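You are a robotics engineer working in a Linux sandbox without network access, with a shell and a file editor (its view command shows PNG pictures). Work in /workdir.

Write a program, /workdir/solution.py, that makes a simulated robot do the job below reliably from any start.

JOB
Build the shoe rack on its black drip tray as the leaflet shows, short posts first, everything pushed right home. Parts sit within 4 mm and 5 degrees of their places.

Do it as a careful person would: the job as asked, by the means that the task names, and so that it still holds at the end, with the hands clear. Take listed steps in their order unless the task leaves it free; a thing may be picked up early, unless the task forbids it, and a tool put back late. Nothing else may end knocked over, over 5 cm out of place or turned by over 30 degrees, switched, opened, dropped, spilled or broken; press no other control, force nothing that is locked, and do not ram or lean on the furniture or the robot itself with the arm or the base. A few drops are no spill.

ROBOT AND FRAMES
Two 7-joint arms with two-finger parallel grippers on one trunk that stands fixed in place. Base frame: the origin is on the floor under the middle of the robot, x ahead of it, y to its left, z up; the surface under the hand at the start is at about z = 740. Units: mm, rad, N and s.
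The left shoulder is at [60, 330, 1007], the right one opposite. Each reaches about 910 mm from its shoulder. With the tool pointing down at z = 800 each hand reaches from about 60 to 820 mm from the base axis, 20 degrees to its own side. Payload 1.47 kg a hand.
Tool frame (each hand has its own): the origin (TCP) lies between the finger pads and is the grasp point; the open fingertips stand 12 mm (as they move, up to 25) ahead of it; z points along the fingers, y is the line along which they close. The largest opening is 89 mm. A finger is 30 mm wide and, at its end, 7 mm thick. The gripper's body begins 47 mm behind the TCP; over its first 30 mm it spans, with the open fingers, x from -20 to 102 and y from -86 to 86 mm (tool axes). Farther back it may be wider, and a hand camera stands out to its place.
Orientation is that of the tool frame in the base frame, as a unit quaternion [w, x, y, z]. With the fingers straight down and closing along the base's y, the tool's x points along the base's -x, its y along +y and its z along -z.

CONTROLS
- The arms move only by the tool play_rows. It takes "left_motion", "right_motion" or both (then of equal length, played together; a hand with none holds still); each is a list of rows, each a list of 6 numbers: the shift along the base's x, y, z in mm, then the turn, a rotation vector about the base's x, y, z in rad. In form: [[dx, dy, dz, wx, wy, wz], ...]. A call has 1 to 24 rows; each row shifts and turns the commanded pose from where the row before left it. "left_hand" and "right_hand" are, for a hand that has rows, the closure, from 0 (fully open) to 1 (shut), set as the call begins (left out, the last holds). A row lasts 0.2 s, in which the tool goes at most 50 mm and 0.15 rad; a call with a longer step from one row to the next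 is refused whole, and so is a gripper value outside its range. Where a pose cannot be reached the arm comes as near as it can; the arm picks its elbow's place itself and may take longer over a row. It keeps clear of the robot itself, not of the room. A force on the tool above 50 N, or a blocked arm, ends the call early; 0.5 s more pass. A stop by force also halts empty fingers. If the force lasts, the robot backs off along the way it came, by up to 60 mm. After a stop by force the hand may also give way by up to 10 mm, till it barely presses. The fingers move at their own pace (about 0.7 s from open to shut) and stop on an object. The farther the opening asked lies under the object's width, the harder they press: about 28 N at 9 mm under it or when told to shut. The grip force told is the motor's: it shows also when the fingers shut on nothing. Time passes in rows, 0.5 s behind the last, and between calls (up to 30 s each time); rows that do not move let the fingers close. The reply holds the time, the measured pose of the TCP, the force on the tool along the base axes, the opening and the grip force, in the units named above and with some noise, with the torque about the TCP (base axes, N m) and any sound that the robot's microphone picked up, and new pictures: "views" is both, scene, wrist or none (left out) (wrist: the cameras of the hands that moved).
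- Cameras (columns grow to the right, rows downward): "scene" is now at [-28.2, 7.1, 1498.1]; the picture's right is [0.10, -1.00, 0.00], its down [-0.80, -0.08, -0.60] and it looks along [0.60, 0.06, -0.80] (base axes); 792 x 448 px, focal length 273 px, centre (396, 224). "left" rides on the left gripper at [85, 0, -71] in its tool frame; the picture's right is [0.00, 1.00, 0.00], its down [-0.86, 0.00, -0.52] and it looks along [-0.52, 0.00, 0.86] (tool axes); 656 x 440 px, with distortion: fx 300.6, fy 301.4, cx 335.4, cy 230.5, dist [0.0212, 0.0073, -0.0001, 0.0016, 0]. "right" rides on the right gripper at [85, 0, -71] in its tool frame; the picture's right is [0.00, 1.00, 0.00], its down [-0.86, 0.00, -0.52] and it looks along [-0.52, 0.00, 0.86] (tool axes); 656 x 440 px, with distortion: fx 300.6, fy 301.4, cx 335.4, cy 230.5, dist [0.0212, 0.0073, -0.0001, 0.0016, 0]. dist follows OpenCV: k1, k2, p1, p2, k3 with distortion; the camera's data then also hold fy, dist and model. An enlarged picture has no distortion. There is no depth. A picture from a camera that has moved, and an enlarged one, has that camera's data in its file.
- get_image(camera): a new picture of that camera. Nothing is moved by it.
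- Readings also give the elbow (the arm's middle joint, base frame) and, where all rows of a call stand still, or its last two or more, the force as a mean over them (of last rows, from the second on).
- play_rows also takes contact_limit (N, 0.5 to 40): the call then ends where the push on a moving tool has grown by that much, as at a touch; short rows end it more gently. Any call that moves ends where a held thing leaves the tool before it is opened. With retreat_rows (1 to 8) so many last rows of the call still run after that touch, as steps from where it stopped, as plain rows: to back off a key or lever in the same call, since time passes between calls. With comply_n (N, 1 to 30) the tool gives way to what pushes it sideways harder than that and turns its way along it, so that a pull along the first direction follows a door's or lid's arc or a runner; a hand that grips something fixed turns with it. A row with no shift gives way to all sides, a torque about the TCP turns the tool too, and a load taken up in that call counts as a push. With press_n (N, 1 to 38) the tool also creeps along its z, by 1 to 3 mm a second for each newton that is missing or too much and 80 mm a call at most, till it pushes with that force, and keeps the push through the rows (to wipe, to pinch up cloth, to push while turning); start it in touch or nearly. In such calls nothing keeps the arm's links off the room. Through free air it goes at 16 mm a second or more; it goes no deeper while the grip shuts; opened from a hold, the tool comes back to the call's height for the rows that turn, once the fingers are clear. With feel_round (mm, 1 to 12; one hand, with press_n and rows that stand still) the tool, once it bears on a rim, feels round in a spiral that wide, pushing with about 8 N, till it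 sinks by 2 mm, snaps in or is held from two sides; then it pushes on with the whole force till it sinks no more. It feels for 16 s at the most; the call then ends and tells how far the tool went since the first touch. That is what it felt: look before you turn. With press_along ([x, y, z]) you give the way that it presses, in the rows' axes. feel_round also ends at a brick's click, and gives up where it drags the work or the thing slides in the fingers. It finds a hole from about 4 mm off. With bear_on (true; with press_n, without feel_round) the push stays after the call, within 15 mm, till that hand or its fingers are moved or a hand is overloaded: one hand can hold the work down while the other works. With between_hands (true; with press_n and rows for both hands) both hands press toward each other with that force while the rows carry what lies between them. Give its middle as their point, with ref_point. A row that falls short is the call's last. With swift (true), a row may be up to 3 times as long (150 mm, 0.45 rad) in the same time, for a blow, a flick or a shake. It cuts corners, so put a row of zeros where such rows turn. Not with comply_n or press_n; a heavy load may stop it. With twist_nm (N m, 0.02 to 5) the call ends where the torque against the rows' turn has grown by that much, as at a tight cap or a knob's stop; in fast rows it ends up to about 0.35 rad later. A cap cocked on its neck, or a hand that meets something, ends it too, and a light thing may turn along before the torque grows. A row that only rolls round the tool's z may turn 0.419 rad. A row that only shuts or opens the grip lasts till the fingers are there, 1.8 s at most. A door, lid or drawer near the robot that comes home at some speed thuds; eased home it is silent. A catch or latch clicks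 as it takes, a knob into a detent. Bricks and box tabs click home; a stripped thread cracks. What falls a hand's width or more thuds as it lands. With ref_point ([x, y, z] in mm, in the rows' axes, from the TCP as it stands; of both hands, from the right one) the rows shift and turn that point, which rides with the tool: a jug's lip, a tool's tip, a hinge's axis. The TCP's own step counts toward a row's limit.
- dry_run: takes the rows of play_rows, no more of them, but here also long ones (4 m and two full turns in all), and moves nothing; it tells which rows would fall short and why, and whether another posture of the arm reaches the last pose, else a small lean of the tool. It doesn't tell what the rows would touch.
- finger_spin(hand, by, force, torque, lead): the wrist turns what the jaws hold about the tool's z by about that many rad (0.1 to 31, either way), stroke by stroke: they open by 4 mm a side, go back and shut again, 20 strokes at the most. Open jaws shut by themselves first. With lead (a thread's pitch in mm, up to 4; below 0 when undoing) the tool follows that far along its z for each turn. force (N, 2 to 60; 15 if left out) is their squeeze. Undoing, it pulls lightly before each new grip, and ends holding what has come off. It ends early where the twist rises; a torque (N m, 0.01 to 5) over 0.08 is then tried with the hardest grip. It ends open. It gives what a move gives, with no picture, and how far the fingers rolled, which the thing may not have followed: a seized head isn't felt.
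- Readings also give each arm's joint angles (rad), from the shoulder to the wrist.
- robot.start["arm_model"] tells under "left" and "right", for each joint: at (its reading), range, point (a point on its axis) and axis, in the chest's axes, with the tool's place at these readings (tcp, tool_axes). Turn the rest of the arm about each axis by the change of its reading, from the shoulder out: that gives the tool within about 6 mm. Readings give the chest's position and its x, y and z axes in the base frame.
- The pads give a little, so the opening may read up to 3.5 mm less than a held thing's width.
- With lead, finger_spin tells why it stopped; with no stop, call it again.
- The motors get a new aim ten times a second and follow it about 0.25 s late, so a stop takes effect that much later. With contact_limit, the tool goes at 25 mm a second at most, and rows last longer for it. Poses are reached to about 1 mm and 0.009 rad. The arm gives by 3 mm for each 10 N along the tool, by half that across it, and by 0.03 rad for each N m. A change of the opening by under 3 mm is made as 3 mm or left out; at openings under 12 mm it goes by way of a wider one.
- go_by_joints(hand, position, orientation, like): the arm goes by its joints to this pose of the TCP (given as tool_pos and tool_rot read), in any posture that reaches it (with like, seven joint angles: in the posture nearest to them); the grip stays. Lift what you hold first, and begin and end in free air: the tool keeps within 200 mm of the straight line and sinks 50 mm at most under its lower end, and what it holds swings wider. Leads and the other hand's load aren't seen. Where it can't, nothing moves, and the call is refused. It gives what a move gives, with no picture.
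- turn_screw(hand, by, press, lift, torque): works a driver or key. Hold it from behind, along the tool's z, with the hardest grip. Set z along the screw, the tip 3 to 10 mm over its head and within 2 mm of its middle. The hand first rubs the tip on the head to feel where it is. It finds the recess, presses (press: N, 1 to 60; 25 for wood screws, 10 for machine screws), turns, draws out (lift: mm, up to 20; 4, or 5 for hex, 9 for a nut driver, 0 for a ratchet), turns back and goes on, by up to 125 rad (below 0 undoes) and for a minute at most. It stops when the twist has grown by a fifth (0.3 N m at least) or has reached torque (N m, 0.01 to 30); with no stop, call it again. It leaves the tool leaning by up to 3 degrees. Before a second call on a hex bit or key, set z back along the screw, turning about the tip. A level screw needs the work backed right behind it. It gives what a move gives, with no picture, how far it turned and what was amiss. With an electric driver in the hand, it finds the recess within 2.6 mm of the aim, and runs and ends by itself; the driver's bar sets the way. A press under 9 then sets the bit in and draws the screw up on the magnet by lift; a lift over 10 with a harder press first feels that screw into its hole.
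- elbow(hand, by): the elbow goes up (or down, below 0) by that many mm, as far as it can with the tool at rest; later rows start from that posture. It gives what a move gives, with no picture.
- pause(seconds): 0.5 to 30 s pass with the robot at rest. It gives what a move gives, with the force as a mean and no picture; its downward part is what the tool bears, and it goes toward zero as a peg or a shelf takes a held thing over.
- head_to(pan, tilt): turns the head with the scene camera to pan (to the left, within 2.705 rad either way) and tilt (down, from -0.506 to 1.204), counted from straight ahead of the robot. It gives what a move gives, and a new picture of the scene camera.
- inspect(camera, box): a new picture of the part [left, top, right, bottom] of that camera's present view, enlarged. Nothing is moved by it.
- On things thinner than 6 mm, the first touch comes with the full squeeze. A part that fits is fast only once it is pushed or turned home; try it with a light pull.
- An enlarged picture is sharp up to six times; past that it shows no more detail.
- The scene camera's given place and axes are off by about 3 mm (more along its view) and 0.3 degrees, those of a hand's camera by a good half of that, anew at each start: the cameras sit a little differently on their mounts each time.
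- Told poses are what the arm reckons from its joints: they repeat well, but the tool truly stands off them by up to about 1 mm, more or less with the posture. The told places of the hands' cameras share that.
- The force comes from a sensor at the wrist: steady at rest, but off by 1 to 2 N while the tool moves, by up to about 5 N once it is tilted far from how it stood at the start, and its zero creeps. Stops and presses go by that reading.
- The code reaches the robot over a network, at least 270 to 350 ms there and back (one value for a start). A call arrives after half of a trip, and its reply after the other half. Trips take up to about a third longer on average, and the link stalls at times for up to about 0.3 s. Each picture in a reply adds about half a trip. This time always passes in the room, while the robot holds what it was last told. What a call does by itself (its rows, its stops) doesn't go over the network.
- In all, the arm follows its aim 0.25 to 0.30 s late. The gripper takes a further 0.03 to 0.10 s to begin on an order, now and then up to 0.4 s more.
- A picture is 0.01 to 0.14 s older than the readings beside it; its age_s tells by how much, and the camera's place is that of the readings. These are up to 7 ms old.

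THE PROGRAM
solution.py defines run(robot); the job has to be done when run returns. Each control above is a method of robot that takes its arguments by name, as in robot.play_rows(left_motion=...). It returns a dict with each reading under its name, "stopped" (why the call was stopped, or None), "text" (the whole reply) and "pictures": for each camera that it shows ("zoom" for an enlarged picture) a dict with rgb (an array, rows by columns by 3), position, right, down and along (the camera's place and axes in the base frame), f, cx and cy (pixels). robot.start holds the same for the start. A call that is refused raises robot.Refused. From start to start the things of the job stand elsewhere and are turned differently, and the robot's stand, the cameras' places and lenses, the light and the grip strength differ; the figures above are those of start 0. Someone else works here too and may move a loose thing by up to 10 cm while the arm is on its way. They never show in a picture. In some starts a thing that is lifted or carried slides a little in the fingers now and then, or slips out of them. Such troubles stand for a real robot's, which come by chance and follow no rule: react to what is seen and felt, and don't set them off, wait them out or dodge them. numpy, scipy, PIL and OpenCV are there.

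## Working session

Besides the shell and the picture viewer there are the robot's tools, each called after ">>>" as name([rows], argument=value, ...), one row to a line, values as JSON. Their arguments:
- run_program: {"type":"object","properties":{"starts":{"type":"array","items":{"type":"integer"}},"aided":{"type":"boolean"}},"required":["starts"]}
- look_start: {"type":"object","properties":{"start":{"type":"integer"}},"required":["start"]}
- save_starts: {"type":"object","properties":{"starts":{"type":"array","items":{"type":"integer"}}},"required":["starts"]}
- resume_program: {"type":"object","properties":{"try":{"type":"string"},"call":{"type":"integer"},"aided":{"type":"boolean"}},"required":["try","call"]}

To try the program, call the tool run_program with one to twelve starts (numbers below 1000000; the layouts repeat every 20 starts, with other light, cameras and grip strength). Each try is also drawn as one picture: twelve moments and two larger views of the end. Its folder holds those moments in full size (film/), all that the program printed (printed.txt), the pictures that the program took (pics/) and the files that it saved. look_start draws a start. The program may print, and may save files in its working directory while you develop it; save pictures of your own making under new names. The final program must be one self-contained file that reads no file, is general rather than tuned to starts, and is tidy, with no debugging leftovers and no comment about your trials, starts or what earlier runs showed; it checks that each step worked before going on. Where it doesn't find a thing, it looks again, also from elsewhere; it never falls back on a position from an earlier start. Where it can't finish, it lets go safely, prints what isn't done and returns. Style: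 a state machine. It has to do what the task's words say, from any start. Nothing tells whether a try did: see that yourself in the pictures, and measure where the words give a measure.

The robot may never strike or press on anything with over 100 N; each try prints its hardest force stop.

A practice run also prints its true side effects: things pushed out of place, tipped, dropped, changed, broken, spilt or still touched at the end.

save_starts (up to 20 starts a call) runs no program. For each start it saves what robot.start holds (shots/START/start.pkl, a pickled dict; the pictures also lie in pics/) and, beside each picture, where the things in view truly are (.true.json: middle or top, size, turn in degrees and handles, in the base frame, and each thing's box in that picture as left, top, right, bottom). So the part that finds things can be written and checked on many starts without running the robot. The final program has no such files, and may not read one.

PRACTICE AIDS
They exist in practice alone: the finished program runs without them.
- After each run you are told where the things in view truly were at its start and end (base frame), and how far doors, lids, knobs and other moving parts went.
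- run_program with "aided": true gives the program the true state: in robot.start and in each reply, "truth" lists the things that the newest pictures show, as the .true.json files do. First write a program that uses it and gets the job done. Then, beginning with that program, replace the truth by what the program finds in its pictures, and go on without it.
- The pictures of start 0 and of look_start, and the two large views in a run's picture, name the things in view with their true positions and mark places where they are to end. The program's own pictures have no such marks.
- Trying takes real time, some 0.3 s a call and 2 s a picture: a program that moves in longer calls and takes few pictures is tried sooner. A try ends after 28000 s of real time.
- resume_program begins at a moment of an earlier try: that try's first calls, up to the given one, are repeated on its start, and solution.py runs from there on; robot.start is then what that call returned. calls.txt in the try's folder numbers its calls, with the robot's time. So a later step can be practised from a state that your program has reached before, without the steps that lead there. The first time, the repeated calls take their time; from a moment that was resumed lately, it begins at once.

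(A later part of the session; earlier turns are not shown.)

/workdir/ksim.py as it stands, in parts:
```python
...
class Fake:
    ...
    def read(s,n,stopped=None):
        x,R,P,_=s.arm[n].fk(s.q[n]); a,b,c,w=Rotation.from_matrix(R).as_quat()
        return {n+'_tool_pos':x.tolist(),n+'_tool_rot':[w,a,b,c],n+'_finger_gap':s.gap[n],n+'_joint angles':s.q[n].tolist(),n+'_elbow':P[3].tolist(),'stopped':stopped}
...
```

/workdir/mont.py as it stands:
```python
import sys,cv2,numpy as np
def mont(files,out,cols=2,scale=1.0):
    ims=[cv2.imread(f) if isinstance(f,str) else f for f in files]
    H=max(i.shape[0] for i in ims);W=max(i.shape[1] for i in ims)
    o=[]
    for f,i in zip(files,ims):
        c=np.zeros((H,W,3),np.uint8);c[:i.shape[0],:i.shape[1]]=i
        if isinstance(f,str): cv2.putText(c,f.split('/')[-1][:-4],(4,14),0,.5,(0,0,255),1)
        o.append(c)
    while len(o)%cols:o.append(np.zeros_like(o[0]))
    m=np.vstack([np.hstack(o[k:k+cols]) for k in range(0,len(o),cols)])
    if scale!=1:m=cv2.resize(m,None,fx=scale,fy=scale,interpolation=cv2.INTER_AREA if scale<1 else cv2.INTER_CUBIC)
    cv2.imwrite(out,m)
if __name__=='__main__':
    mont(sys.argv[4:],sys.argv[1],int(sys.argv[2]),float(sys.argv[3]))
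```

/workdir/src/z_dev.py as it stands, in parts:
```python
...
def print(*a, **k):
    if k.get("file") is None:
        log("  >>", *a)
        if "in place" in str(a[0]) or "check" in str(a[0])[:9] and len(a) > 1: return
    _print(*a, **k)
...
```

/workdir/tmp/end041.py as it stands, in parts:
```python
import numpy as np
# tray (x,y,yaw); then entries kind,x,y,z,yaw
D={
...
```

View /workdir/tmp/g.png

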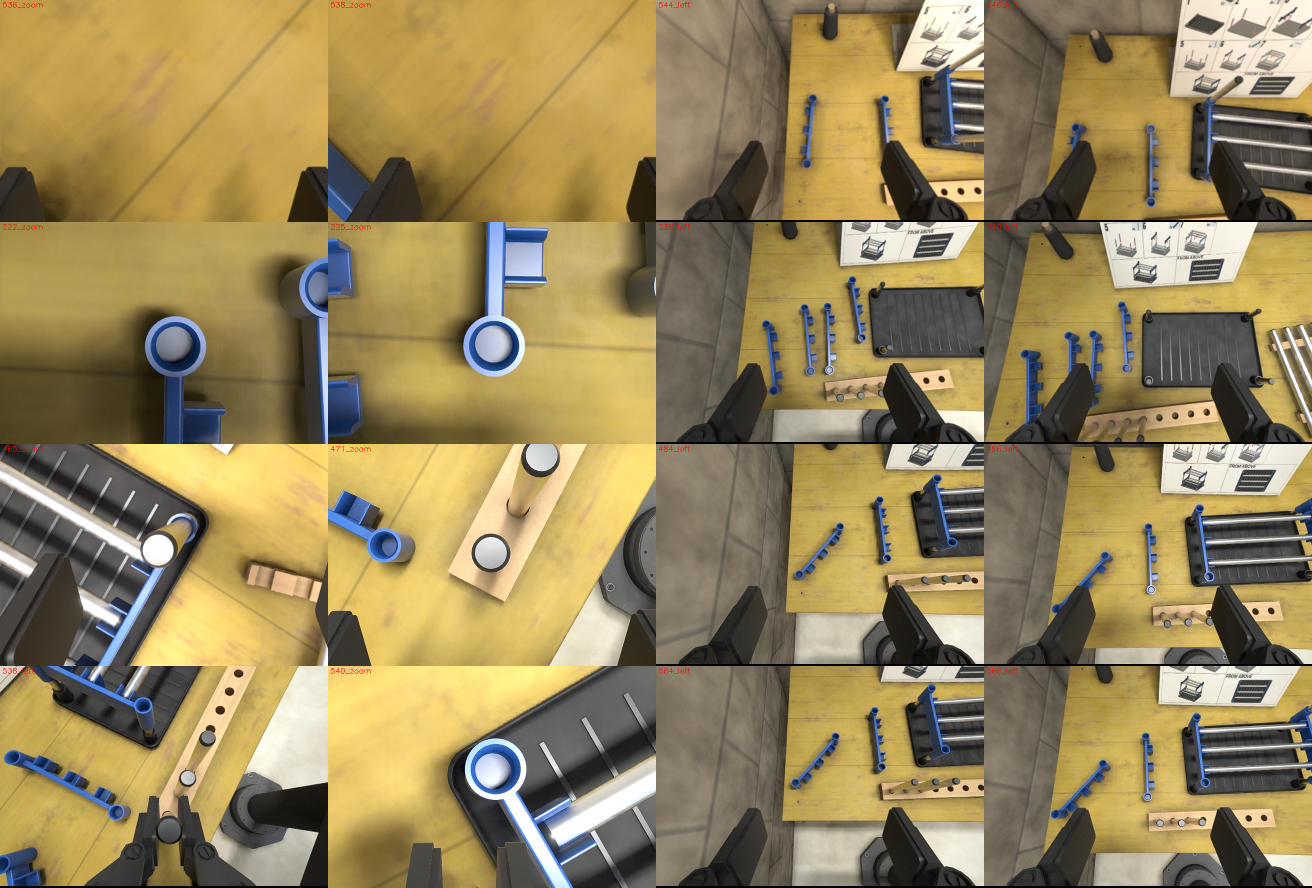

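>>> run_program(starts=[2020,2002,2005,2007,2013,2014,2017,2018,2021,2030,2032,2037], aided=false)

```text
start 2020: the program ran to its end; ended at 1528 s after 806 calls; force stops 0; side effects: none; picture: runs/042_start2020/film.png
truly, at the start (base frame, mm): rack drip tray middle [579.0, 95.0, 754.0], turned -92.0 degrees; short post middle [371.0, 180.0, 775.0], turned -91.0 degrees; short post middle [370.0, 135.0, 775.0], turned -91.0 degrees; short post middle [369.0, 91.0, 775.0], turned -91.0 degrees; short post middle [368.0, 46.0, 775.0], turned -91.0 degrees; side rail middle [535.0, 351.0, 762.0], turned -86.0 degrees; side rail middle [624.0, 427.0, 762.0], turned -86.0 degrees; shelf tube middle [570.0, -181.0, 760.0], turned 11.0 degrees; shelf tube middle [579.0, -224.0, 760.0], turned 11.0 degrees; shelf tube middle [587.0, -266.0, 760.0], turned 11.0 degrees; long post middle [375.0, 358.0, 815.0], turned -91.0 degrees; long post middle [374.0, 313.0, 815.0], turned -91.0 degrees; long post middle [373.0, 269.0, 815.0], turned -91.0 degrees; long post middle [372.0, 224.0, 815.0], turned -91.0 degrees; side rail middle [494.0, 492.0, 762.0], turned -92.0 degrees; side rail middle [575.0, 609.0, 762.0], turned -128.0 degrees
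truly, at the end (base frame, mm): rack drip tray middle [580.0, 95.0, 754.0], turned -92.0 degrees; short post middle [487.0, 259.0, 779.0], turned 160.0 degrees; short post middle [476.0, -61.0, 779.0], turned -93.0 degrees; side rail middle [574.0, -60.0, 816.0], turned 88.0 degrees; side rail middle [585.0, 250.0, 970.0], turned -92.0 degrees; shelf tube middle [639.0, 93.0, 820.0], turned 88.0 degrees; shelf tube middle [580.0, 96.0, 820.0], turned 88.0 degrees; shelf tube middle [520.0, 97.0, 820.0], turned 88.0 degrees; long post middle [476.0, -62.0, 893.0], turned -77.0 degrees; long post middle [487.0, 258.0, 893.0], turned -33.0 degrees; long post middle [683.0, 251.0, 893.0], turned -29.0 degrees; long post middle [672.0, -68.0, 893.0], turned -49.0 degrees; side rail middle [585.0, 250.0, 816.0], turned -92.0 degrees; side rail middle [574.0, -60.0, 970.0], turned 88.0 degrees; shelf tube middle [520.0, 98.0, 974.0], turned 88.0 degrees; shelf tube middle [579.0, 95.0, 974.0], turned 88.0 degrees
far right short post: in place
far left short post: in place
near right short post: in place
near left short post: in place
lower right rail: in place
lower left rail: in place
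lower far tube: in place
lower middle tube: in place
lower near tube: in place
far right long post: in place
far left long post: in place
near right long post: in place
near left long post: in place
upper right rail: in place
aim: the part slipped out of the fingers
fetch: nothing is to be seen where expected at [679. 492. 784.]
upper left rail: in place
upper far tube: in place
upper middle tube: in place
upper near tube: in place
The rack is built.

start 2002: the program ran to its end; ended at 1433 s after 733 calls; force stops 0; side effects: none; picture: runs/042_start2002/film.png
truly, at the start (base frame, mm): rack drip tray middle [485.0, 169.0, 754.0], turned -95.0 degrees; short post middle [294.0, 212.0, 775.0], turned -94.0 degrees; short post middle [291.0, 168.0, 775.0], turned -94.0 degrees; short post middle [288.0, 123.0, 775.0], turned -94.0 degrees; short post middle [284.0, 79.0, 775.0], turned -94.0 degrees; side rail middle [482.0, 395.0, 762.0], turned -90.0 degrees; side rail middle [645.0, 456.0, 762.0], turned -88.0 degrees; shelf tube middle [481.0, -112.0, 760.0], turned -24.0 degrees; shelf tube middle [464.0, -151.0, 760.0], turned -24.0 degrees; shelf tube middle [446.0, -190.0, 760.0], turned -24.0 degrees; long post middle [306.0, 390.0, 815.0], turned -94.0 degrees; long post middle [303.0, 345.0, 815.0], turned -94.0 degrees; long post middle [300.0, 301.0, 815.0], turned -94.0 degrees; long post middle [297.0, 256.0, 815.0], turned -94.0 degrees; side rail middle [437.0, 515.0, 762.0], turned 90.0 degrees; side rail middle [506.0, 643.0, 762.0], turned -62.0 degrees
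truly, at the end (base frame, mm): rack drip tray middle [484.0, 169.0, 754.0], turned -95.0 degrees; short post middle [372.0, 18.0, 779.0], turned 153.0 degrees; short post middle [597.0, 319.0, 779.0], turned -26.0 degrees; side rail middle [499.0, 324.0, 816.0], turned -95.0 degrees; side rail middle [471.0, 14.0, 816.0], turned 85.0 degrees; shelf tube middle [544.0, 163.0, 820.0], turned -95.0 degrees; shelf tube middle [485.0, 169.0, 820.0], turned 85.0 degrees; shelf tube middle [545.0, 163.0, 974.0], turned 85.0 degrees; long post middle [568.0, 1.0, 893.0], turned -54.0 degrees; long post middle [597.0, 319.0, 893.0], turned -24.0 degrees; long post middle [373.0, 19.0, 893.0], turned -54.0 degrees; long post middle [402.0, 337.0, 893.0], turned 7.0 degrees; side rail middle [471.0, 15.0, 970.0], turned 85.0 degrees; side rail middle [499.0, 323.0, 970.0], turned -95.0 degrees; shelf tube middle [485.0, 169.0, 974.0], turned 85.0 degrees; shelf tube middle [425.0, 174.0, 974.0], turned 85.0 degrees
far right short post: in place
far left short post: in place
near right short post: in place
near left short post: in place
lower right rail: in place
fetch: nothing is to be seen where expected at [580. 402. 784.]
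lower left rail: in place
lower far tube: in place
lower middle tube: in place
lower near tube: in place
far right long post: in place
far left long post: in place
near right long post: in place
near left long post: in place
upper right rail: in place
upper left rail: in place
upper far tube: in place
upper middle tube: in place
upper near tube: in place
The rack is built.

start 2005: the program ran to its end; ended at 1278 s after 674 calls; force stops 0; side effects: none; picture: runs/042_start2005/film.png
truly, at the start (base frame, mm): rack drip tray middle [687.0, 124.0, 754.0], turned -91.0 degrees; short post middle [493.0, 193.0, 775.0], turned -84.0 degrees; short post middle [497.0, 149.0, 775.0], turned -84.0 degrees; short post middle [501.0, 105.0, 775.0], turned -84.0 degrees; short post middle [506.0, 60.0, 775.0], turned -84.0 degrees; side rail middle [682.0, 346.0, 762.0], turned -90.0 degrees; side rail middle [686.0, 419.0, 762.0], turned -88.0 degrees; shelf tube middle [731.0, -110.0, 760.0], turned 5.0 degrees; shelf tube middle [735.0, -153.0, 760.0], turned 5.0 degrees; shelf tube middle [738.0, -196.0, 760.0], turned 5.0 degrees; long post middle [475.0, 370.0, 815.0], turned -84.0 degrees; long post middle [480.0, 326.0, 815.0], turned -84.0 degrees; long post middle [484.0, 282.0, 815.0], turned -84.0 degrees; long post middle [488.0, 237.0, 815.0], turned -84.0 degrees; side rail middle [738.0, 505.0, 762.0], turned -82.0 degrees; side rail middle [739.0, 622.0, 762.0], turned -76.0 degrees
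truly, at the end (base frame, mm): rack drip tray middle [686.0, 124.0, 754.0], turned -91.0 degrees; short post middle [590.0, 285.0, 779.0], turned 154.0 degrees; short post middle [587.0, -35.0, 779.0], turned -130.0 degrees; side rail middle [684.0, -31.0, 816.0], turned 89.0 degrees; side rail middle [688.0, 279.0, 970.0], turned -91.0 degrees; shelf tube middle [626.0, 124.0, 974.0], turned 89.0 degrees; shelf tube middle [686.0, 124.0, 974.0], turned 89.0 degrees; shelf tube middle [746.0, 123.0, 974.0], turned 89.0 degrees; long post middle [786.0, 282.0, 893.0], turned -26.0 degrees; long post middle [586.0, -35.0, 893.0], turned -79.0 degrees; long post middle [590.0, 285.0, 893.0], turned -71.0 degrees; side rail middle [688.0, 279.0, 816.0], turned -91.0 degrees; side rail middle [684.0, -31.0, 970.0], turned 90.0 degrees; shelf tube middle [626.0, 124.0, 820.0], turned 89.0 degrees; shelf tube middle [687.0, 124.0, 820.0], turned 89.0 degrees; shelf tube middle [746.0, 124.0, 820.0], turned 89.0 degrees
far right short post: in place
far left short post: in place
near right short post: in place
near left short post: in place
lower right rail: in place
lower left rail: in place
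lower far tube: in place
lower middle tube: in place
lower near tube: in place
far right long post: in place
far left long post: in place
near right long post: in place
near left long post: in place
upper right rail: in place
upper left rail: in place
upper far tube: in place
upper middle tube: in place
upper near tube: in place
The rack is built.

start 2007: the program ran to its end; ended at 1227 s after 651 calls; force stops 0; side effects: none; picture: runs/042_start2007/film.png
truly, at the start (base frame, mm): rack drip tray middle [658.0, 167.0, 754.0], turned -96.0 degrees; short post middle [437.0, 159.0, 775.0], turned -98.0 degrees; short post middle [431.0, 115.0, 775.0], turned -98.0 degrees; short post middle [424.0, 71.0, 775.0], turned -98.0 degrees; short post middle [418.0, 27.0, 775.0], turned -98.0 degrees; side rail middle [625.0, 399.0, 762.0], turned -87.0 degrees; side rail middle [669.0, 462.0, 762.0], turned -89.0 degrees; shelf tube middle [658.0, -115.0, 760.0], turned -6.0 degrees; shelf tube middle [654.0, -158.0, 760.0], turned -6.0 degrees; shelf tube middle [650.0, -200.0, 760.0], turned -6.0 degrees; long post middle [463.0, 335.0, 815.0], turned -98.0 degrees; long post middle [456.0, 291.0, 815.0], turned -98.0 degrees; long post middle [450.0, 247.0, 815.0], turned -98.0 degrees; long post middle [443.0, 203.0, 815.0], turned -98.0 degrees; side rail middle [684.0, 566.0, 762.0], turned -79.0 degrees; side rail middle [502.0, 706.0, 762.0], turned 86.0 degrees
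truly, at the end (base frame, mm): rack drip tray middle [658.0, 167.0, 754.0], turned -96.0 degrees; short post middle [577.0, 336.0, 779.0], turned 166.0 degrees; short post middle [544.0, 17.0, 779.0], turned -118.0 degrees; side rail middle [674.0, 320.0, 816.0], turned -96.0 degrees; side rail middle [642.0, 12.0, 816.0], turned 84.0 degrees; shelf tube middle [718.0, 159.0, 820.0], turned -96.0 degrees; shelf tube middle [658.0, 166.0, 820.0], turned 84.0 degrees; shelf tube middle [598.0, 169.0, 974.0], turned 84.0 degrees; long post middle [739.0, -3.0, 893.0], turned -44.0 degrees; long post middle [772.0, 314.0, 893.0], turned -28.0 degrees; long post middle [544.0, 15.0, 893.0], turned -74.0 degrees; long post middle [577.0, 335.0, 893.0], turned -75.0 degrees; side rail middle [674.0, 319.0, 970.0], turned -96.0 degrees; side rail middle [642.0, 10.0, 970.0], turned 85.0 degrees; shelf tube middle [657.0, 164.0, 974.0], turned 84.0 degrees; shelf tube middle [718.0, 159.0, 974.0], turned 84.0 degrees
far right short post: in place
far left short post: in place
near right short post: in place
near left short post: in place
lower right rail: in place
lower left rail: in place
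lower far tube: in place
lower middle tube: in place
lower near tube: in place
far right long post: in place
far left long post: in place
near right long post: in place
near left long post: in place
upper right rail: in place
upper left rail: in place
upper far tube: in place
upper middle tube: in place
upper near tube: in place
The rack is built.

start 2013: the program ran to its end; ended at 1275 s after 688 calls; force stops 0; side effects: none; picture: runs/042_start2013/film.png
truly, at the start (base frame, mm): rack drip tray middle [530.0, 42.0, 754.0], turned -88.0 degrees; short post middle [349.0, 101.0, 775.0], turned -86.0 degrees; short post middle [352.0, 56.0, 775.0], turned -86.0 degrees; short post middle [355.0, 12.0, 775.0], turned -86.0 degrees; short post middle [357.0, -33.0, 775.0], turned -86.0 degrees; side rail middle [535.0, 333.0, 762.0], turned -78.0 degrees; side rail middle [566.0, 433.0, 762.0], turned 92.0 degrees; shelf tube middle [555.0, -215.0, 760.0], turned 12.0 degrees; shelf tube middle [564.0, -257.0, 760.0], turned 12.0 degrees; shelf tube middle [574.0, -299.0, 760.0], turned 12.0 degrees; long post middle [337.0, 278.0, 815.0], turned -86.0 degrees; long post middle [340.0, 234.0, 815.0], turned -86.0 degrees; long post middle [343.0, 189.0, 815.0], turned -86.0 degrees; long post middle [346.0, 145.0, 815.0], turned -86.0 degrees; side rail middle [550.0, 574.0, 762.0], turned 105.0 degrees; side rail middle [489.0, 494.0, 762.0], turned -90.0 degrees
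truly, at the end (base frame, mm): rack drip tray middle [530.0, 42.0, 754.0], turned -88.0 degrees; short post middle [437.0, -121.0, 779.0], turned -99.0 degrees; short post middle [633.0, -115.0, 779.0], turned -111.0 degrees; side rail middle [526.0, 197.0, 970.0], turned -89.0 degrees; side rail middle [534.0, -112.0, 970.0], turned 92.0 degrees; shelf tube middle [590.0, 44.0, 820.0], turned 92.0 degrees; shelf tube middle [531.0, 43.0, 820.0], turned 92.0 degrees; shelf tube middle [471.0, 41.0, 820.0], turned 92.0 degrees; long post middle [437.0, -121.0, 893.0], turned -40.0 degrees; long post middle [428.0, 199.0, 893.0], turned -10.0 degrees; long post middle [624.0, 204.0, 893.0], turned -24.0 degrees; long post middle [633.0, -115.0, 893.0], turned -130.0 degrees; side rail middle [535.0, -113.0, 816.0], turned 92.0 degrees; side rail middle [526.0, 197.0, 816.0], turned -88.0 degrees; shelf tube middle [591.0, 44.0, 974.0], turned 92.0 degrees; shelf tube middle [531.0, 42.0, 974.0], turned 91.0 degrees
far right short post: in place
far left short post: in place
near right short post: in place
near left short post: in place
lower right rail: in place
lower left rail: in place
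lower far tube: in place
lower middle tube: in place
lower near tube: in place
far right long post: in place
far left long post: in place
near right long post: in place
near left long post: in place
upper right rail: in place
fetch: nothing is to be seen where expected at [630. 360. 784.]
upper left rail: in place
upper far tube: in place
upper middle tube: in place
upper near tube: in place
The rack is built.

start 2014: the program ran to its end; ended at 1240 s after 659 calls; force stops 0; side effects: none; picture: runs/042_start2014/film.png
truly, at the start (base frame, mm): rack drip tray middle [551.0, 53.0, 754.0], turned -92.0 degrees; short post middle [346.0, 23.0, 775.0], turned -96.0 degrees; short post middle [342.0, -22.0, 775.0], turned -96.0 degrees; short post middle [337.0, -66.0, 775.0], turned -96.0 degrees; short post middle [333.0, -110.0, 775.0], turned -96.0 degrees; side rail middle [575.0, 291.0, 762.0], turned -95.0 degrees; side rail middle [518.0, 362.0, 762.0], turned -92.0 degrees; shelf tube middle [503.0, -201.0, 760.0], turned 10.0 degrees; shelf tube middle [510.0, -244.0, 760.0], turned 10.0 degrees; shelf tube middle [518.0, -286.0, 760.0], turned 10.0 degrees; long post middle [364.0, 200.0, 815.0], turned -96.0 degrees; long post middle [359.0, 155.0, 815.0], turned -96.0 degrees; long post middle [355.0, 111.0, 815.0], turned -96.0 degrees; long post middle [350.0, 67.0, 815.0], turned -96.0 degrees; side rail middle [493.0, 432.0, 762.0], turned -94.0 degrees; side rail middle [594.0, 553.0, 762.0], turned -116.0 degrees
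truly, at the end (base frame, mm): rack drip tray middle [550.0, 52.0, 754.0], turned -92.0 degrees; short post middle [459.0, 216.0, 779.0], turned -158.0 degrees; short post middle [445.0, -104.0, 779.0], turned -157.0 degrees; side rail middle [556.0, 207.0, 816.0], turned -92.0 degrees; side rail middle [543.0, -103.0, 816.0], turned 88.0 degrees; shelf tube middle [610.0, 49.0, 820.0], turned 88.0 degrees; shelf tube middle [550.0, 52.0, 820.0], turned 88.0 degrees; shelf tube middle [490.0, 55.0, 820.0], turned 88.0 degrees; long post middle [459.0, 216.0, 893.0], turned -38.0 degrees; long post middle [654.0, 207.0, 893.0], turned -38.0 degrees; long post middle [445.0, -104.0, 893.0], turned -83.0 degrees; long post middle [641.0, -111.0, 893.0], turned -143.0 degrees; side rail middle [543.0, -103.0, 970.0], turned 88.0 degrees; side rail middle [556.0, 207.0, 970.0], turned -93.0 degrees; shelf tube middle [610.0, 50.0, 974.0], turned 88.0 degrees; shelf tube middle [550.0, 52.0, 974.0], turned 88.0 degrees
far right short post: in place
far left short post: in place
near right short post: in place
near left short post: in place
lower right rail: in place
lower left rail: in place
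lower far tube: in place
lower middle tube: in place
lower near tube: in place
far right long post: in place
far left long post: in place
near right long post: in place
near left long post: in place
upper right rail: in place
upper left rail: in place
upper far tube: in place
upper middle tube: in place
upper near tube: in place
The rack is built.

start 2017: the program ran to its end; ended at 1237 s after 656 calls; force stops 0; side effects: none; picture: runs/042_start2017/film.png
truly, at the start (base frame, mm): rack drip tray middle [499.0, 63.0, 754.0], turned -83.0 degrees; short post middle [275.0, 124.0, 775.0], turned -89.0 degrees; short post middle [275.0, 79.0, 775.0], turned -89.0 degrees; short post middle [276.0, 35.0, 775.0], turned -89.0 degrees; short post middle [277.0, -10.0, 775.0], turned -89.0 degrees; side rail middle [487.0, 304.0, 762.0], turned -90.0 degrees; side rail middle [303.0, 508.0, 762.0], turned 25.0 degrees; shelf tube middle [474.0, -222.0, 760.0], turned -17.0 degrees; shelf tube middle [461.0, -263.0, 760.0], turned -17.0 degrees; shelf tube middle [448.0, -304.0, 760.0], turned -17.0 degrees; long post middle [272.0, 302.0, 815.0], turned -89.0 degrees; long post middle [273.0, 257.0, 815.0], turned -89.0 degrees; long post middle [274.0, 213.0, 815.0], turned -89.0 degrees; long post middle [274.0, 168.0, 815.0], turned -89.0 degrees; side rail middle [510.0, 420.0, 762.0], turned -67.0 degrees; side rail middle [637.0, 547.0, 762.0], turned 71.0 degrees
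truly, at the end (base frame, mm): rack drip tray middle [499.0, 62.0, 754.0], turned -83.0 degrees; short post middle [384.0, 210.0, 779.0], turned -113.0 degrees; short post middle [421.0, -108.0, 779.0], turned -117.0 degrees; short post middle [578.0, 232.0, 779.0], turned -73.0 degrees; side rail middle [482.0, 216.0, 816.0], turned -83.0 degrees; side rail middle [518.0, -92.0, 970.0], turned 97.0 degrees; shelf tube middle [440.0, 56.0, 820.0], turned 97.0 degrees; shelf tube middle [560.0, 69.0, 974.0], turned 97.0 degrees; shelf tube middle [500.0, 62.0, 974.0], turned 97.0 degrees; long post middle [578.0, 232.0, 893.0], turned 7.0 degrees; long post middle [384.0, 210.0, 893.0], turned 7.0 degrees; long post middle [421.0, -109.0, 893.0], turned -113.0 degrees; long post middle [616.0, -85.0, 893.0], turned -128.0 degrees; side rail middle [482.0, 216.0, 970.0], turned -84.0 degrees; side rail middle [518.0, -92.0, 816.0], turned 97.0 degrees; shelf tube middle [440.0, 56.0, 974.0], turned 97.0 degrees
far right short post: in place
far left short post: in place
near right short post: in place
near left short post: in place
lower right rail: in place
lower left rail: in place
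lower far tube: in place
lower middle tube: in place
lower near tube: in place
far right long post: in place
far left long post: in place
near right long post: in place
near left long post: in place
upper right rail: in place
upper left rail: in place
upper far tube: in place
upper middle tube: in place
upper near tube: in place
The rack is built.

start 2018: the program ran to its end; ended at 1251 s after 673 calls; force stops 0; side effects: none; picture: runs/042_start2018/film.png
truly, at the start (base frame, mm): rack drip tray middle [610.0, 160.0, 754.0], turned -97.0 degrees; short post middle [405.0, 161.0, 775.0], turned -95.0 degrees; short post middle [401.0, 116.0, 775.0], turned -95.0 degrees; short post middle [397.0, 72.0, 775.0], turned -95.0 degrees; short post middle [393.0, 28.0, 775.0], turned -95.0 degrees; side rail middle [584.0, 403.0, 762.0], turned -87.0 degrees; side rail middle [582.0, 459.0, 762.0], turned -90.0 degrees; shelf tube middle [649.0, -119.0, 760.0], turned -3.0 degrees; shelf tube middle [647.0, -162.0, 760.0], turned -3.0 degrees; shelf tube middle [645.0, -205.0, 760.0], turned -3.0 degrees; long post middle [420.0, 338.0, 815.0], turned -95.0 degrees; long post middle [416.0, 294.0, 815.0], turned -95.0 degrees; long post middle [413.0, 249.0, 815.0], turned -95.0 degrees; long post middle [409.0, 205.0, 815.0], turned -95.0 degrees; side rail middle [690.0, 554.0, 762.0], turned -98.0 degrees; side rail middle [601.0, 654.0, 762.0], turned 78.0 degrees
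truly, at the end (base frame, mm): rack drip tray middle [610.0, 160.0, 754.0], turned -97.0 degrees; short post middle [533.0, 331.0, 779.0], turned 165.0 degrees; short post middle [493.0, 13.0, 779.0], turned -91.0 degrees; side rail middle [630.0, 313.0, 816.0], turned -97.0 degrees; side rail middle [591.0, 5.0, 816.0], turned 83.0 degrees; shelf tube middle [551.0, 166.0, 820.0], turned 83.0 degrees; shelf tube middle [670.0, 150.0, 974.0], turned 83.0 degrees; shelf tube middle [550.0, 164.0, 974.0], turned 83.0 degrees; long post middle [687.0, -12.0, 893.0], turned -57.0 degrees; long post middle [728.0, 304.0, 893.0], turned -42.0 degrees; long post middle [493.0, 12.0, 893.0], turned -73.0 degrees; long post middle [533.0, 330.0, 893.0], turned -42.0 degrees; side rail middle [630.0, 312.0, 970.0], turned -97.0 degrees; side rail middle [590.0, 4.0, 970.0], turned 83.0 degrees; shelf tube middle [610.0, 158.0, 974.0], turned 83.0 degrees; shelf tube middle [610.0, 158.0, 820.0], turned 83.0 degrees
far right short post: in place
far left short post: in place
near right short post: in place
near left short post: in place
lower right rail: in place
lower left rail: in place
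lower far tube: in place
lower middle tube: in place
lower near tube: in place
far right long post: in place
far left long post: in place
near right long post: in place
near left long post: in place
upper right rail: in place
upper left rail: in place
upper far tube: in place
upper middle tube: in place
upper near tube: in place
The rack is built.

start 2021: the program ran to its end; ended at 1272 s after 697 calls; force stops 0; side effects: none; picture: runs/042_start2021/film.png
truly, at the start (base frame, mm): rack drip tray middle [535.0, 3.0, 754.0], turned -96.0 degrees; short post middle [317.0, 125.0, 775.0], turned -86.0 degrees; short post middle [320.0, 80.0, 775.0], turned -86.0 degrees; short post middle [323.0, 36.0, 775.0], turned -86.0 degrees; short post middle [326.0, -8.0, 775.0], turned -86.0 degrees; side rail middle [489.0, 248.0, 762.0], turned -85.0 degrees; side rail middle [482.0, 309.0, 762.0], turned -90.0 degrees; shelf tube middle [458.0, -265.0, 760.0], turned 1.0 degrees; shelf tube middle [459.0, -308.0, 760.0], turned 1.0 degrees; shelf tube middle [459.0, -351.0, 760.0], turned 1.0 degrees; long post middle [305.0, 302.0, 815.0], turned -86.0 degrees; long post middle [308.0, 258.0, 815.0], turned -86.0 degrees; long post middle [311.0, 214.0, 815.0], turned -86.0 degrees; long post middle [314.0, 169.0, 815.0], turned -86.0 degrees; side rail middle [457.0, 392.0, 762.0], turned -92.0 degrees; side rail middle [519.0, 459.0, 762.0], turned 87.0 degrees
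truly, at the end (base frame, mm): rack drip tray middle [534.0, 3.0, 754.0], turned -96.0 degrees; short post middle [454.0, 172.0, 779.0], turned 147.0 degrees; short post middle [420.0, -146.0, 779.0], turned -122.0 degrees; side rail middle [518.0, -152.0, 970.0], turned 85.0 degrees; side rail middle [550.0, 156.0, 970.0], turned -96.0 degrees; shelf tube middle [534.0, 2.0, 820.0], turned 84.0 degrees; shelf tube middle [475.0, 9.0, 820.0], turned 84.0 degrees; shelf tube middle [474.0, 7.0, 974.0], turned 84.0 degrees; long post middle [648.0, 151.0, 893.0], turned -17.0 degrees; long post middle [453.0, 171.0, 893.0], turned -2.0 degrees; long post middle [420.0, -147.0, 893.0], turned -122.0 degrees; long post middle [615.0, -166.0, 893.0], turned -137.0 degrees; side rail middle [550.0, 157.0, 816.0], turned -96.0 degrees; side rail middle [518.0, -152.0, 816.0], turned 84.0 degrees; shelf tube middle [534.0, 2.0, 974.0], turned 84.0 degrees; shelf tube middle [594.0, -4.0, 974.0], turned 84.0 degrees
far right short post: in place
far left short post: in place
near right short post: in place
near left short post: in place
lower right rail: in place
lower left rail: in place
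lower far tube: in place
lower middle tube: in place
lower near tube: in place
far right long post: in place
far left long post: in place
near right long post: in place
near left long post: in place
upper right rail: in place
upper left rail: in place
upper far tube: in place
upper middle tube: in place
upper near tube: in place
The rack is built.

start 2030: the program ran to its end; ended at 1440 s after 774 calls; force stops 0; side effects: none; picture: runs/042_start2030/film.png
truly, at the start (base frame, mm): rack drip tray middle [675.0, 4.0, 754.0], turned -89.0 degrees; short post middle [443.0, 54.0, 775.0], turned -85.0 degrees; short post middle [447.0, 10.0, 775.0], turned -85.0 degrees; short post middle [451.0, -34.0, 775.0], turned -85.0 degrees; short post middle [455.0, -79.0, 775.0], turned -85.0 degrees; side rail middle [610.0, 227.0, 762.0], turned -92.0 degrees; side rail middle [637.0, 293.0, 762.0], turned -89.0 degrees; shelf tube middle [504.0, -268.0, 760.0], turned 14.0 degrees; shelf tube middle [515.0, -309.0, 760.0], turned 14.0 degrees; shelf tube middle [526.0, -351.0, 760.0], turned 14.0 degrees; long post middle [428.0, 232.0, 815.0], turned -85.0 degrees; long post middle [432.0, 187.0, 815.0], turned -85.0 degrees; long post middle [436.0, 143.0, 815.0], turned -85.0 degrees; long post middle [440.0, 99.0, 815.0], turned -85.0 degrees; side rail middle [735.0, 382.0, 762.0], turned -95.0 degrees; side rail middle [519.0, 481.0, 762.0], turned -88.0 degrees
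truly, at the end (base frame, mm): rack drip tray middle [675.0, 4.0, 754.0], turned -89.0 degrees; short post middle [574.0, 162.0, 779.0], turned -176.0 degrees; short post middle [581.0, -158.0, 779.0], turned -97.0 degrees; side rail middle [672.0, 159.0, 816.0], turned -89.0 degrees; side rail middle [672.0, 159.0, 970.0], turned -89.0 degrees; shelf tube middle [736.0, 6.0, 820.0], turned 91.0 degrees; shelf tube middle [676.0, 5.0, 820.0], turned 91.0 degrees; shelf tube middle [676.0, 5.0, 974.0], turned 91.0 degrees; long post middle [770.0, 166.0, 893.0], turned -41.0 degrees; long post middle [574.0, 162.0, 893.0], turned -84.0 degrees; long post middle [582.0, -158.0, 893.0], turned -129.0 degrees; long post middle [778.0, -153.0, 893.0], turned -130.0 degrees; side rail middle [679.0, -150.0, 970.0], turned 92.0 degrees; side rail middle [679.0, -151.0, 816.0], turned 91.0 degrees; shelf tube middle [616.0, 4.0, 974.0], turned 91.0 degrees; shelf tube middle [736.0, 6.0, 974.0], turned 91.0 degrees
far right short post: in place
far left short post: in place
near right short post: in place
near left short post: in place
lower right rail: in place
lower left rail: in place
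fetch: nothing is to be seen where expected at [ 682. -220.  760.]
lower far tube: in place
lower middle tube: in place
lower near tube: in place
far right long post: in place
far left long post: in place
near right long post: in place
near left long post: in place
upper right rail: in place
upper left rail: in place
upper far tube: in place
upper middle tube: in place
upper near tube: in place
The rack is built.

start 2032: the program ran to its end; ended at 1420 s after 772 calls; force stops 0; side effects: none; picture: runs/042_start2032/film.png
truly, at the start (base frame, mm): rack drip tray middle [670.0, 11.0, 754.0], turned -87.0 degrees; short post middle [468.0, 104.0, 775.0], turned -88.0 degrees; short post middle [470.0, 60.0, 775.0], turned -88.0 degrees; short post middle [472.0, 15.0, 775.0], turned -88.0 degrees; short post middle [473.0, -29.0, 775.0], turned -88.0 degrees; side rail middle [655.0, 246.0, 762.0], turned -86.0 degrees; side rail middle [631.0, 314.0, 762.0], turned -88.0 degrees; shelf tube middle [676.0, -277.0, 760.0], turned 18.0 degrees; shelf tube middle [689.0, -318.0, 760.0], turned 18.0 degrees; shelf tube middle [702.0, -359.0, 760.0], turned 18.0 degrees; long post middle [461.0, 282.0, 815.0], turned -88.0 degrees; long post middle [462.0, 238.0, 815.0], turned -88.0 degrees; long post middle [464.0, 193.0, 815.0], turned -88.0 degrees; long post middle [466.0, 149.0, 815.0], turned -88.0 degrees; side rail middle [631.0, 385.0, 762.0], turned -87.0 degrees; side rail middle [556.0, 513.0, 762.0], turned -129.0 degrees
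truly, at the end (base frame, mm): rack drip tray middle [670.0, 11.0, 754.0], turned -87.0 degrees; short post middle [580.0, -153.0, 779.0], turned -115.0 degrees; side rail middle [664.0, 166.0, 816.0], turned -87.0 degrees; side rail middle [678.0, -144.0, 970.0], turned 93.0 degrees; shelf tube middle [731.0, 13.0, 820.0], turned 93.0 degrees; shelf tube middle [670.0, 10.0, 820.0], turned 93.0 degrees; shelf tube middle [731.0, 13.0, 974.0], turned 93.0 degrees; long post middle [762.0, 174.0, 893.0], turned -42.0 degrees; long post middle [580.0, -153.0, 893.0], turned -85.0 degrees; long post middle [566.0, 166.0, 893.0], turned -84.0 degrees; long post middle [776.0, -145.0, 893.0], turned -136.0 degrees; side rail middle [678.0, -144.0, 816.0], turned 93.0 degrees; side rail middle [664.0, 165.0, 970.0], turned -88.0 degrees; shelf tube middle [671.0, 10.0, 974.0], turned 92.0 degrees; shelf tube middle [611.0, 8.0, 974.0], turned 92.0 degrees; shelf tube middle [610.0, 8.0, 820.0], turned 93.0 degrees
far right short post: in place
far left short post: in place
near right short post: in place
near left short post: in place
fetch: nothing is to be seen where expected at [ 420. -318.  784.]
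lower right rail: in place
lower left rail: in place
lower far tube: in place
lower middle tube: in place
lower near tube: in place
far right long post: in place
far left long post: in place
near right long post: in place
near left long post: in place
upper right rail: in place
upper left rail: in place
upper far tube: in place
upper middle tube: in place
upper near tube: in place
The rack is built.

start 2037: the program ran to its end; ended at 1237 s after 662 calls; force stops 0; side effects: none; picture: runs/042_start2037/film.png
truly, at the start (base frame, mm): rack drip tray middle [499.0, 63.0, 754.0], turned -83.0 degrees; short post middle [275.0, 124.0, 775.0], turned -89.0 degrees; short post middle [275.0, 79.0, 775.0], turned -89.0 degrees; short post middle [276.0, 35.0, 775.0], turned -89.0 degrees; short post middle [277.0, -10.0, 775.0], turned -89.0 degrees; side rail middle [487.0, 304.0, 762.0], turned -90.0 degrees; side rail middle [303.0, 508.0, 762.0], turned 25.0 degrees; shelf tube middle [474.0, -222.0, 760.0], turned -17.0 degrees; shelf tube middle [461.0, -263.0, 760.0], turned -17.0 degrees; shelf tube middle [448.0, -304.0, 760.0], turned -17.0 degrees; long post middle [272.0, 302.0, 815.0], turned -89.0 degrees; long post middle [273.0, 257.0, 815.0], turned -89.0 degrees; long post middle [274.0, 213.0, 815.0], turned -89.0 degrees; long post middle [274.0, 168.0, 815.0], turned -89.0 degrees; side rail middle [510.0, 420.0, 762.0], turned -67.0 degrees; side rail middle [637.0, 547.0, 762.0], turned 71.0 degrees
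truly, at the end (base frame, mm): rack drip tray middle [499.0, 63.0, 754.0], turned -83.0 degrees; short post middle [383.0, 211.0, 779.0], turned 160.0 degrees; short post middle [420.0, -107.0, 779.0], turned -113.0 degrees; short post middle [578.0, 233.0, 779.0], turned -67.0 degrees; side rail middle [481.0, 217.0, 816.0], turned -83.0 degrees; side rail middle [517.0, -90.0, 970.0], turned 97.0 degrees; shelf tube middle [559.0, 71.0, 820.0], turned 97.0 degrees; shelf tube middle [499.0, 64.0, 820.0], turned 97.0 degrees; shelf tube middle [559.0, 71.0, 974.0], turned 97.0 degrees; long post middle [578.0, 233.0, 893.0], turned -9.0 degrees; long post middle [383.0, 212.0, 893.0], turned -38.0 degrees; long post middle [420.0, -107.0, 893.0], turned -113.0 degrees; long post middle [615.0, -84.0, 893.0], turned -128.0 degrees; side rail middle [481.0, 218.0, 970.0], turned -84.0 degrees; side rail middle [517.0, -91.0, 816.0], turned 97.0 degrees; shelf tube middle [439.0, 58.0, 974.0], turned 97.0 degrees
far right short post: in place
far left short post: in place
near right short post: in place
near left short post: in place
lower right rail: in place
lower left rail: in place
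lower far tube: in place
lower middle tube: in place
lower near tube: in place
far right long post: in place
far left long post: in place
near right long post: in place
near left long post: in place
upper right rail: in place
upper left rail: in place
upper far tube: in place
upper middle tube: in place
upper near tube: in place
The rack is built.
```

```bash
cd /workdir && cmp solution.py old/solution_041.py && cmp solution.py runs/042_start2037/solution.py && echo same-file
python3 mont.py tmp/f2.png 4 0.5 runs/042_*/film/11_*
python3 - <<'EOF'
import re
src=open('tmp/end041.py').read()
new='''D={
2020:((580,95,-92),"S487,259,779 S476,-61,779 R574,-60,816,88 R585,250,970,-92 T639,93,820,88 T580,96,820,88 T520,97,820,88 L476,-62,893 L487,258,893 L683,251,893 L672,-68,893 R585,250,816,-92 R574,-60,970,88 T520,98,974,88 T579,95,974,88"),
2002:((484,169,-95),"S372,18,779 S597,319,779 R499,324,816,-95 R471,14,816,85 T544,163,820,-95 T485,169,820,85 T545,163,974,85 L568,1,893 L597,319,893 L373,19,893 L402,337,893 R471,15,970,85 R499,323,970,-95 T485,169,974,85 T425,174,974,85"),
2005:((686,124,-91),"S590,285,779 S587,-35,779 R684,-31,816,89 R688,279,970,-91 T626,124,974,89 T686,124,974,89 T746,123,974,89 L786,282,893 L586,-35,893 L590,285,893 R688,279,816,-91 R684,-31,970,90 T626,124,820,89 T687,124,820,89 T746,124,820,89"),
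2007:((658,167,-96),"S577,336,779 S544,17,779 R674,320,816,-96 R642,12,816,84 T718,159,820,-96 T658,166,820,84 T598,169,974,84 L739,-3,893 L772,314,893 L544,15,893 L577,335,893 R674,319,970,-96 R642,10,970,85 T657,164,974,84 T718,159,974,84"),
2013:((530,42,-88),"S437,-121,779 S633,-115,779 R526,197,970,-89 R534,-112,970,92 T590,44,820,92 T531,43,820,92 T471,41,820,92 L437,-121,893 L428,199,893 L624,204,893 L633,-115,893 R535,-113,816,92 R526,197,816,-88 T591,44,974,92 T531,42,974,91"),
2014:((550,52,-92),"S459,216,779 S445,-104,779 R556,207,816,-92 R543,-103,816,88 T610,49,820,88 T550,52,820,88 T490,55,820,88 L459,216,893 L654,207,893 L445,-104,893 L641,-111,893 R543,-103,970,88 R556,207,970,-93 T610,50,974,88 T550,52,974,88"),
2017:((499,62,-83),"S384,210,779 S421,-108,779 S578,232,779 R482,216,816,-83 R518,-92,970,97 T440,56,820,97 T560,69,974,97 T500,62,974,97 L578,232,893 L384,210,893 L421,-109,893 L616,-85,893 R482,216,970,-84 R518,-92,816,97 T440,56,974,97"),
2018:((610,160,-97),"S533,331,779 S493,13,779 R630,313,816,-97 R591,5,816,83 T551,166,820,83 T670,150,974,83 T550,164,974,83 L687,-12,893 L728,304,893 L493,12,893 L533,330,893 R630,312,970,-97 R590,4,970,83 T610,158,974,83 T610,158,820,83"),
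2021:((534,3,-96),"S454,172,779 S420,-146,779 R518,-152,970,85 R550,156,970,-96 T534,2,820,84 T475,9,820,84 T474,7,974,84 L648,151,893 L453,171,893 L420,-147,893 L615,-166,893 R550,157,816,-96 R518,-152,816,84 T534,2,974,84 T594,-4,974,84"),
2030:((675,4,-89),"S574,162,779 S581,-158,779 R672,159,816,-89 R672,159,970,-89 T736,6,820,91 T676,5,820,91 T676,5,974,91 L770,166,893 L574,162,893 L582,-158,893 L778,-153,893 R679,-150,970,92 R679,-151,816,91 T616,4,974,91 T736,6,974,91"),
2032:((670,11,-87),"S580,-153,779 R664,166,816,-87 R678,-144,970,93 T731,13,820,93 T670,10,820,93 T731,13,974,93 L762,174,893 L580,-153,893 L566,166,893 L776,-145,893 R678,-144,816,93 R664,165,970,-88 T671,10,974,92 T611,8,974,92 T610,8,820,93"),
2037:((499,63,-83),"S383,211,779 S420,-107,779 S578,233,779 R481,217,816,-83 R517,-90,970,97 T559,71,820,97 T499,64,820,97 T559,71,974,97 L578,233,893 L383,212,893 L420,-107,893 L615,-84,893 R481,218,970,-84 R517,-91,816,97 T439,58,974,97"),
}
'''
exec('import numpy as np\n'+new+src[src.index("P={"):])
EOF
python3 - <<'EOF'
import glob,os
sel=[]
for s in (2020,2002,2013,2030,2032):
    fs=sorted(glob.glob(f'runs/042_start{s}/pics/*.png'),key=lambda f:int(os.path.basename(f).split('_')[0]))
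    names=[os.path.basename(f) for f in fs]
    i=20
    while i<len(fs)-6:
        if all('left' in x for x in names[i:i+6]):
            k=(8,9) if s in (2030,2032) else (0,2)
            k=(6,8) if s in (2030,2032) else k
            print(s,names[i-2:i+1]); sel+=fs[i-2:i]+[fs[i+k[0]],fs[i+k[1]]]; i+=10
        i+=1
open('tmp/sel.txt','w').write(' '.join(sel))
EOF
python3 mont.py tmp/g2.png 4 0.5 $(cat tmp/sel.txt)
```

```text
same-file
2020 15 parts listed; worst (np.float64(1.0), 'T639,93,820,88') angle 0
2002 15 parts listed; worst (np.float64(1.7), 'S597,319,779') angle 0
2005 15 parts listed; worst (np.float64(1.9), 'S587,-35,779') angle 1.0
2007 15 parts listed; worst (np.float64(4.3), 'T598,169,974,84') angle 1.0
2013 15 parts listed; worst (np.float64(2.1), 'L624,204,893') angle 1.0
2014 15 parts listed; worst (np.float64(1.6), 'S445,-104,779') angle 1.0
2017 15 parts listed; worst (np.float64(2.1), 'S384,210,779') angle 1.0
2018 15 parts listed; worst (np.float64(3.3), 'T550,164,974,83') angle 0
2021 15 parts listed; worst (np.float64(2.3), 'T474,7,974,84') angle 1.0
2030 15 parts listed; worst (np.float64(2.6), 'L778,-153,893') angle 1.0
2032 15 parts listed; worst (np.float64(3.2), 'L762,174,893') angle 1.0
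2037 15 parts listed; worst (np.float64(2.4), 'T439,58,974,97') angle 1.0
2020 ['567_zoom.png', '569_zoom.png', '582_left.png']
2020 ['609_zoom.png', '611_zoom.png', '616_left.png']
2020 ['656_zoom.png', '658_zoom.png', '681_left.png']
2002 ['265_zoom.png', '267_zoom.png', '271_left.png']
2013 ['559_zoom.png', '561_zoom.png', '565_left.png']
2030 ['327_zoom.png', '331_zoom.png', '335_left.png']
2032 ['250_zoom.png', '252_zoom.png', '256_left.png']
```

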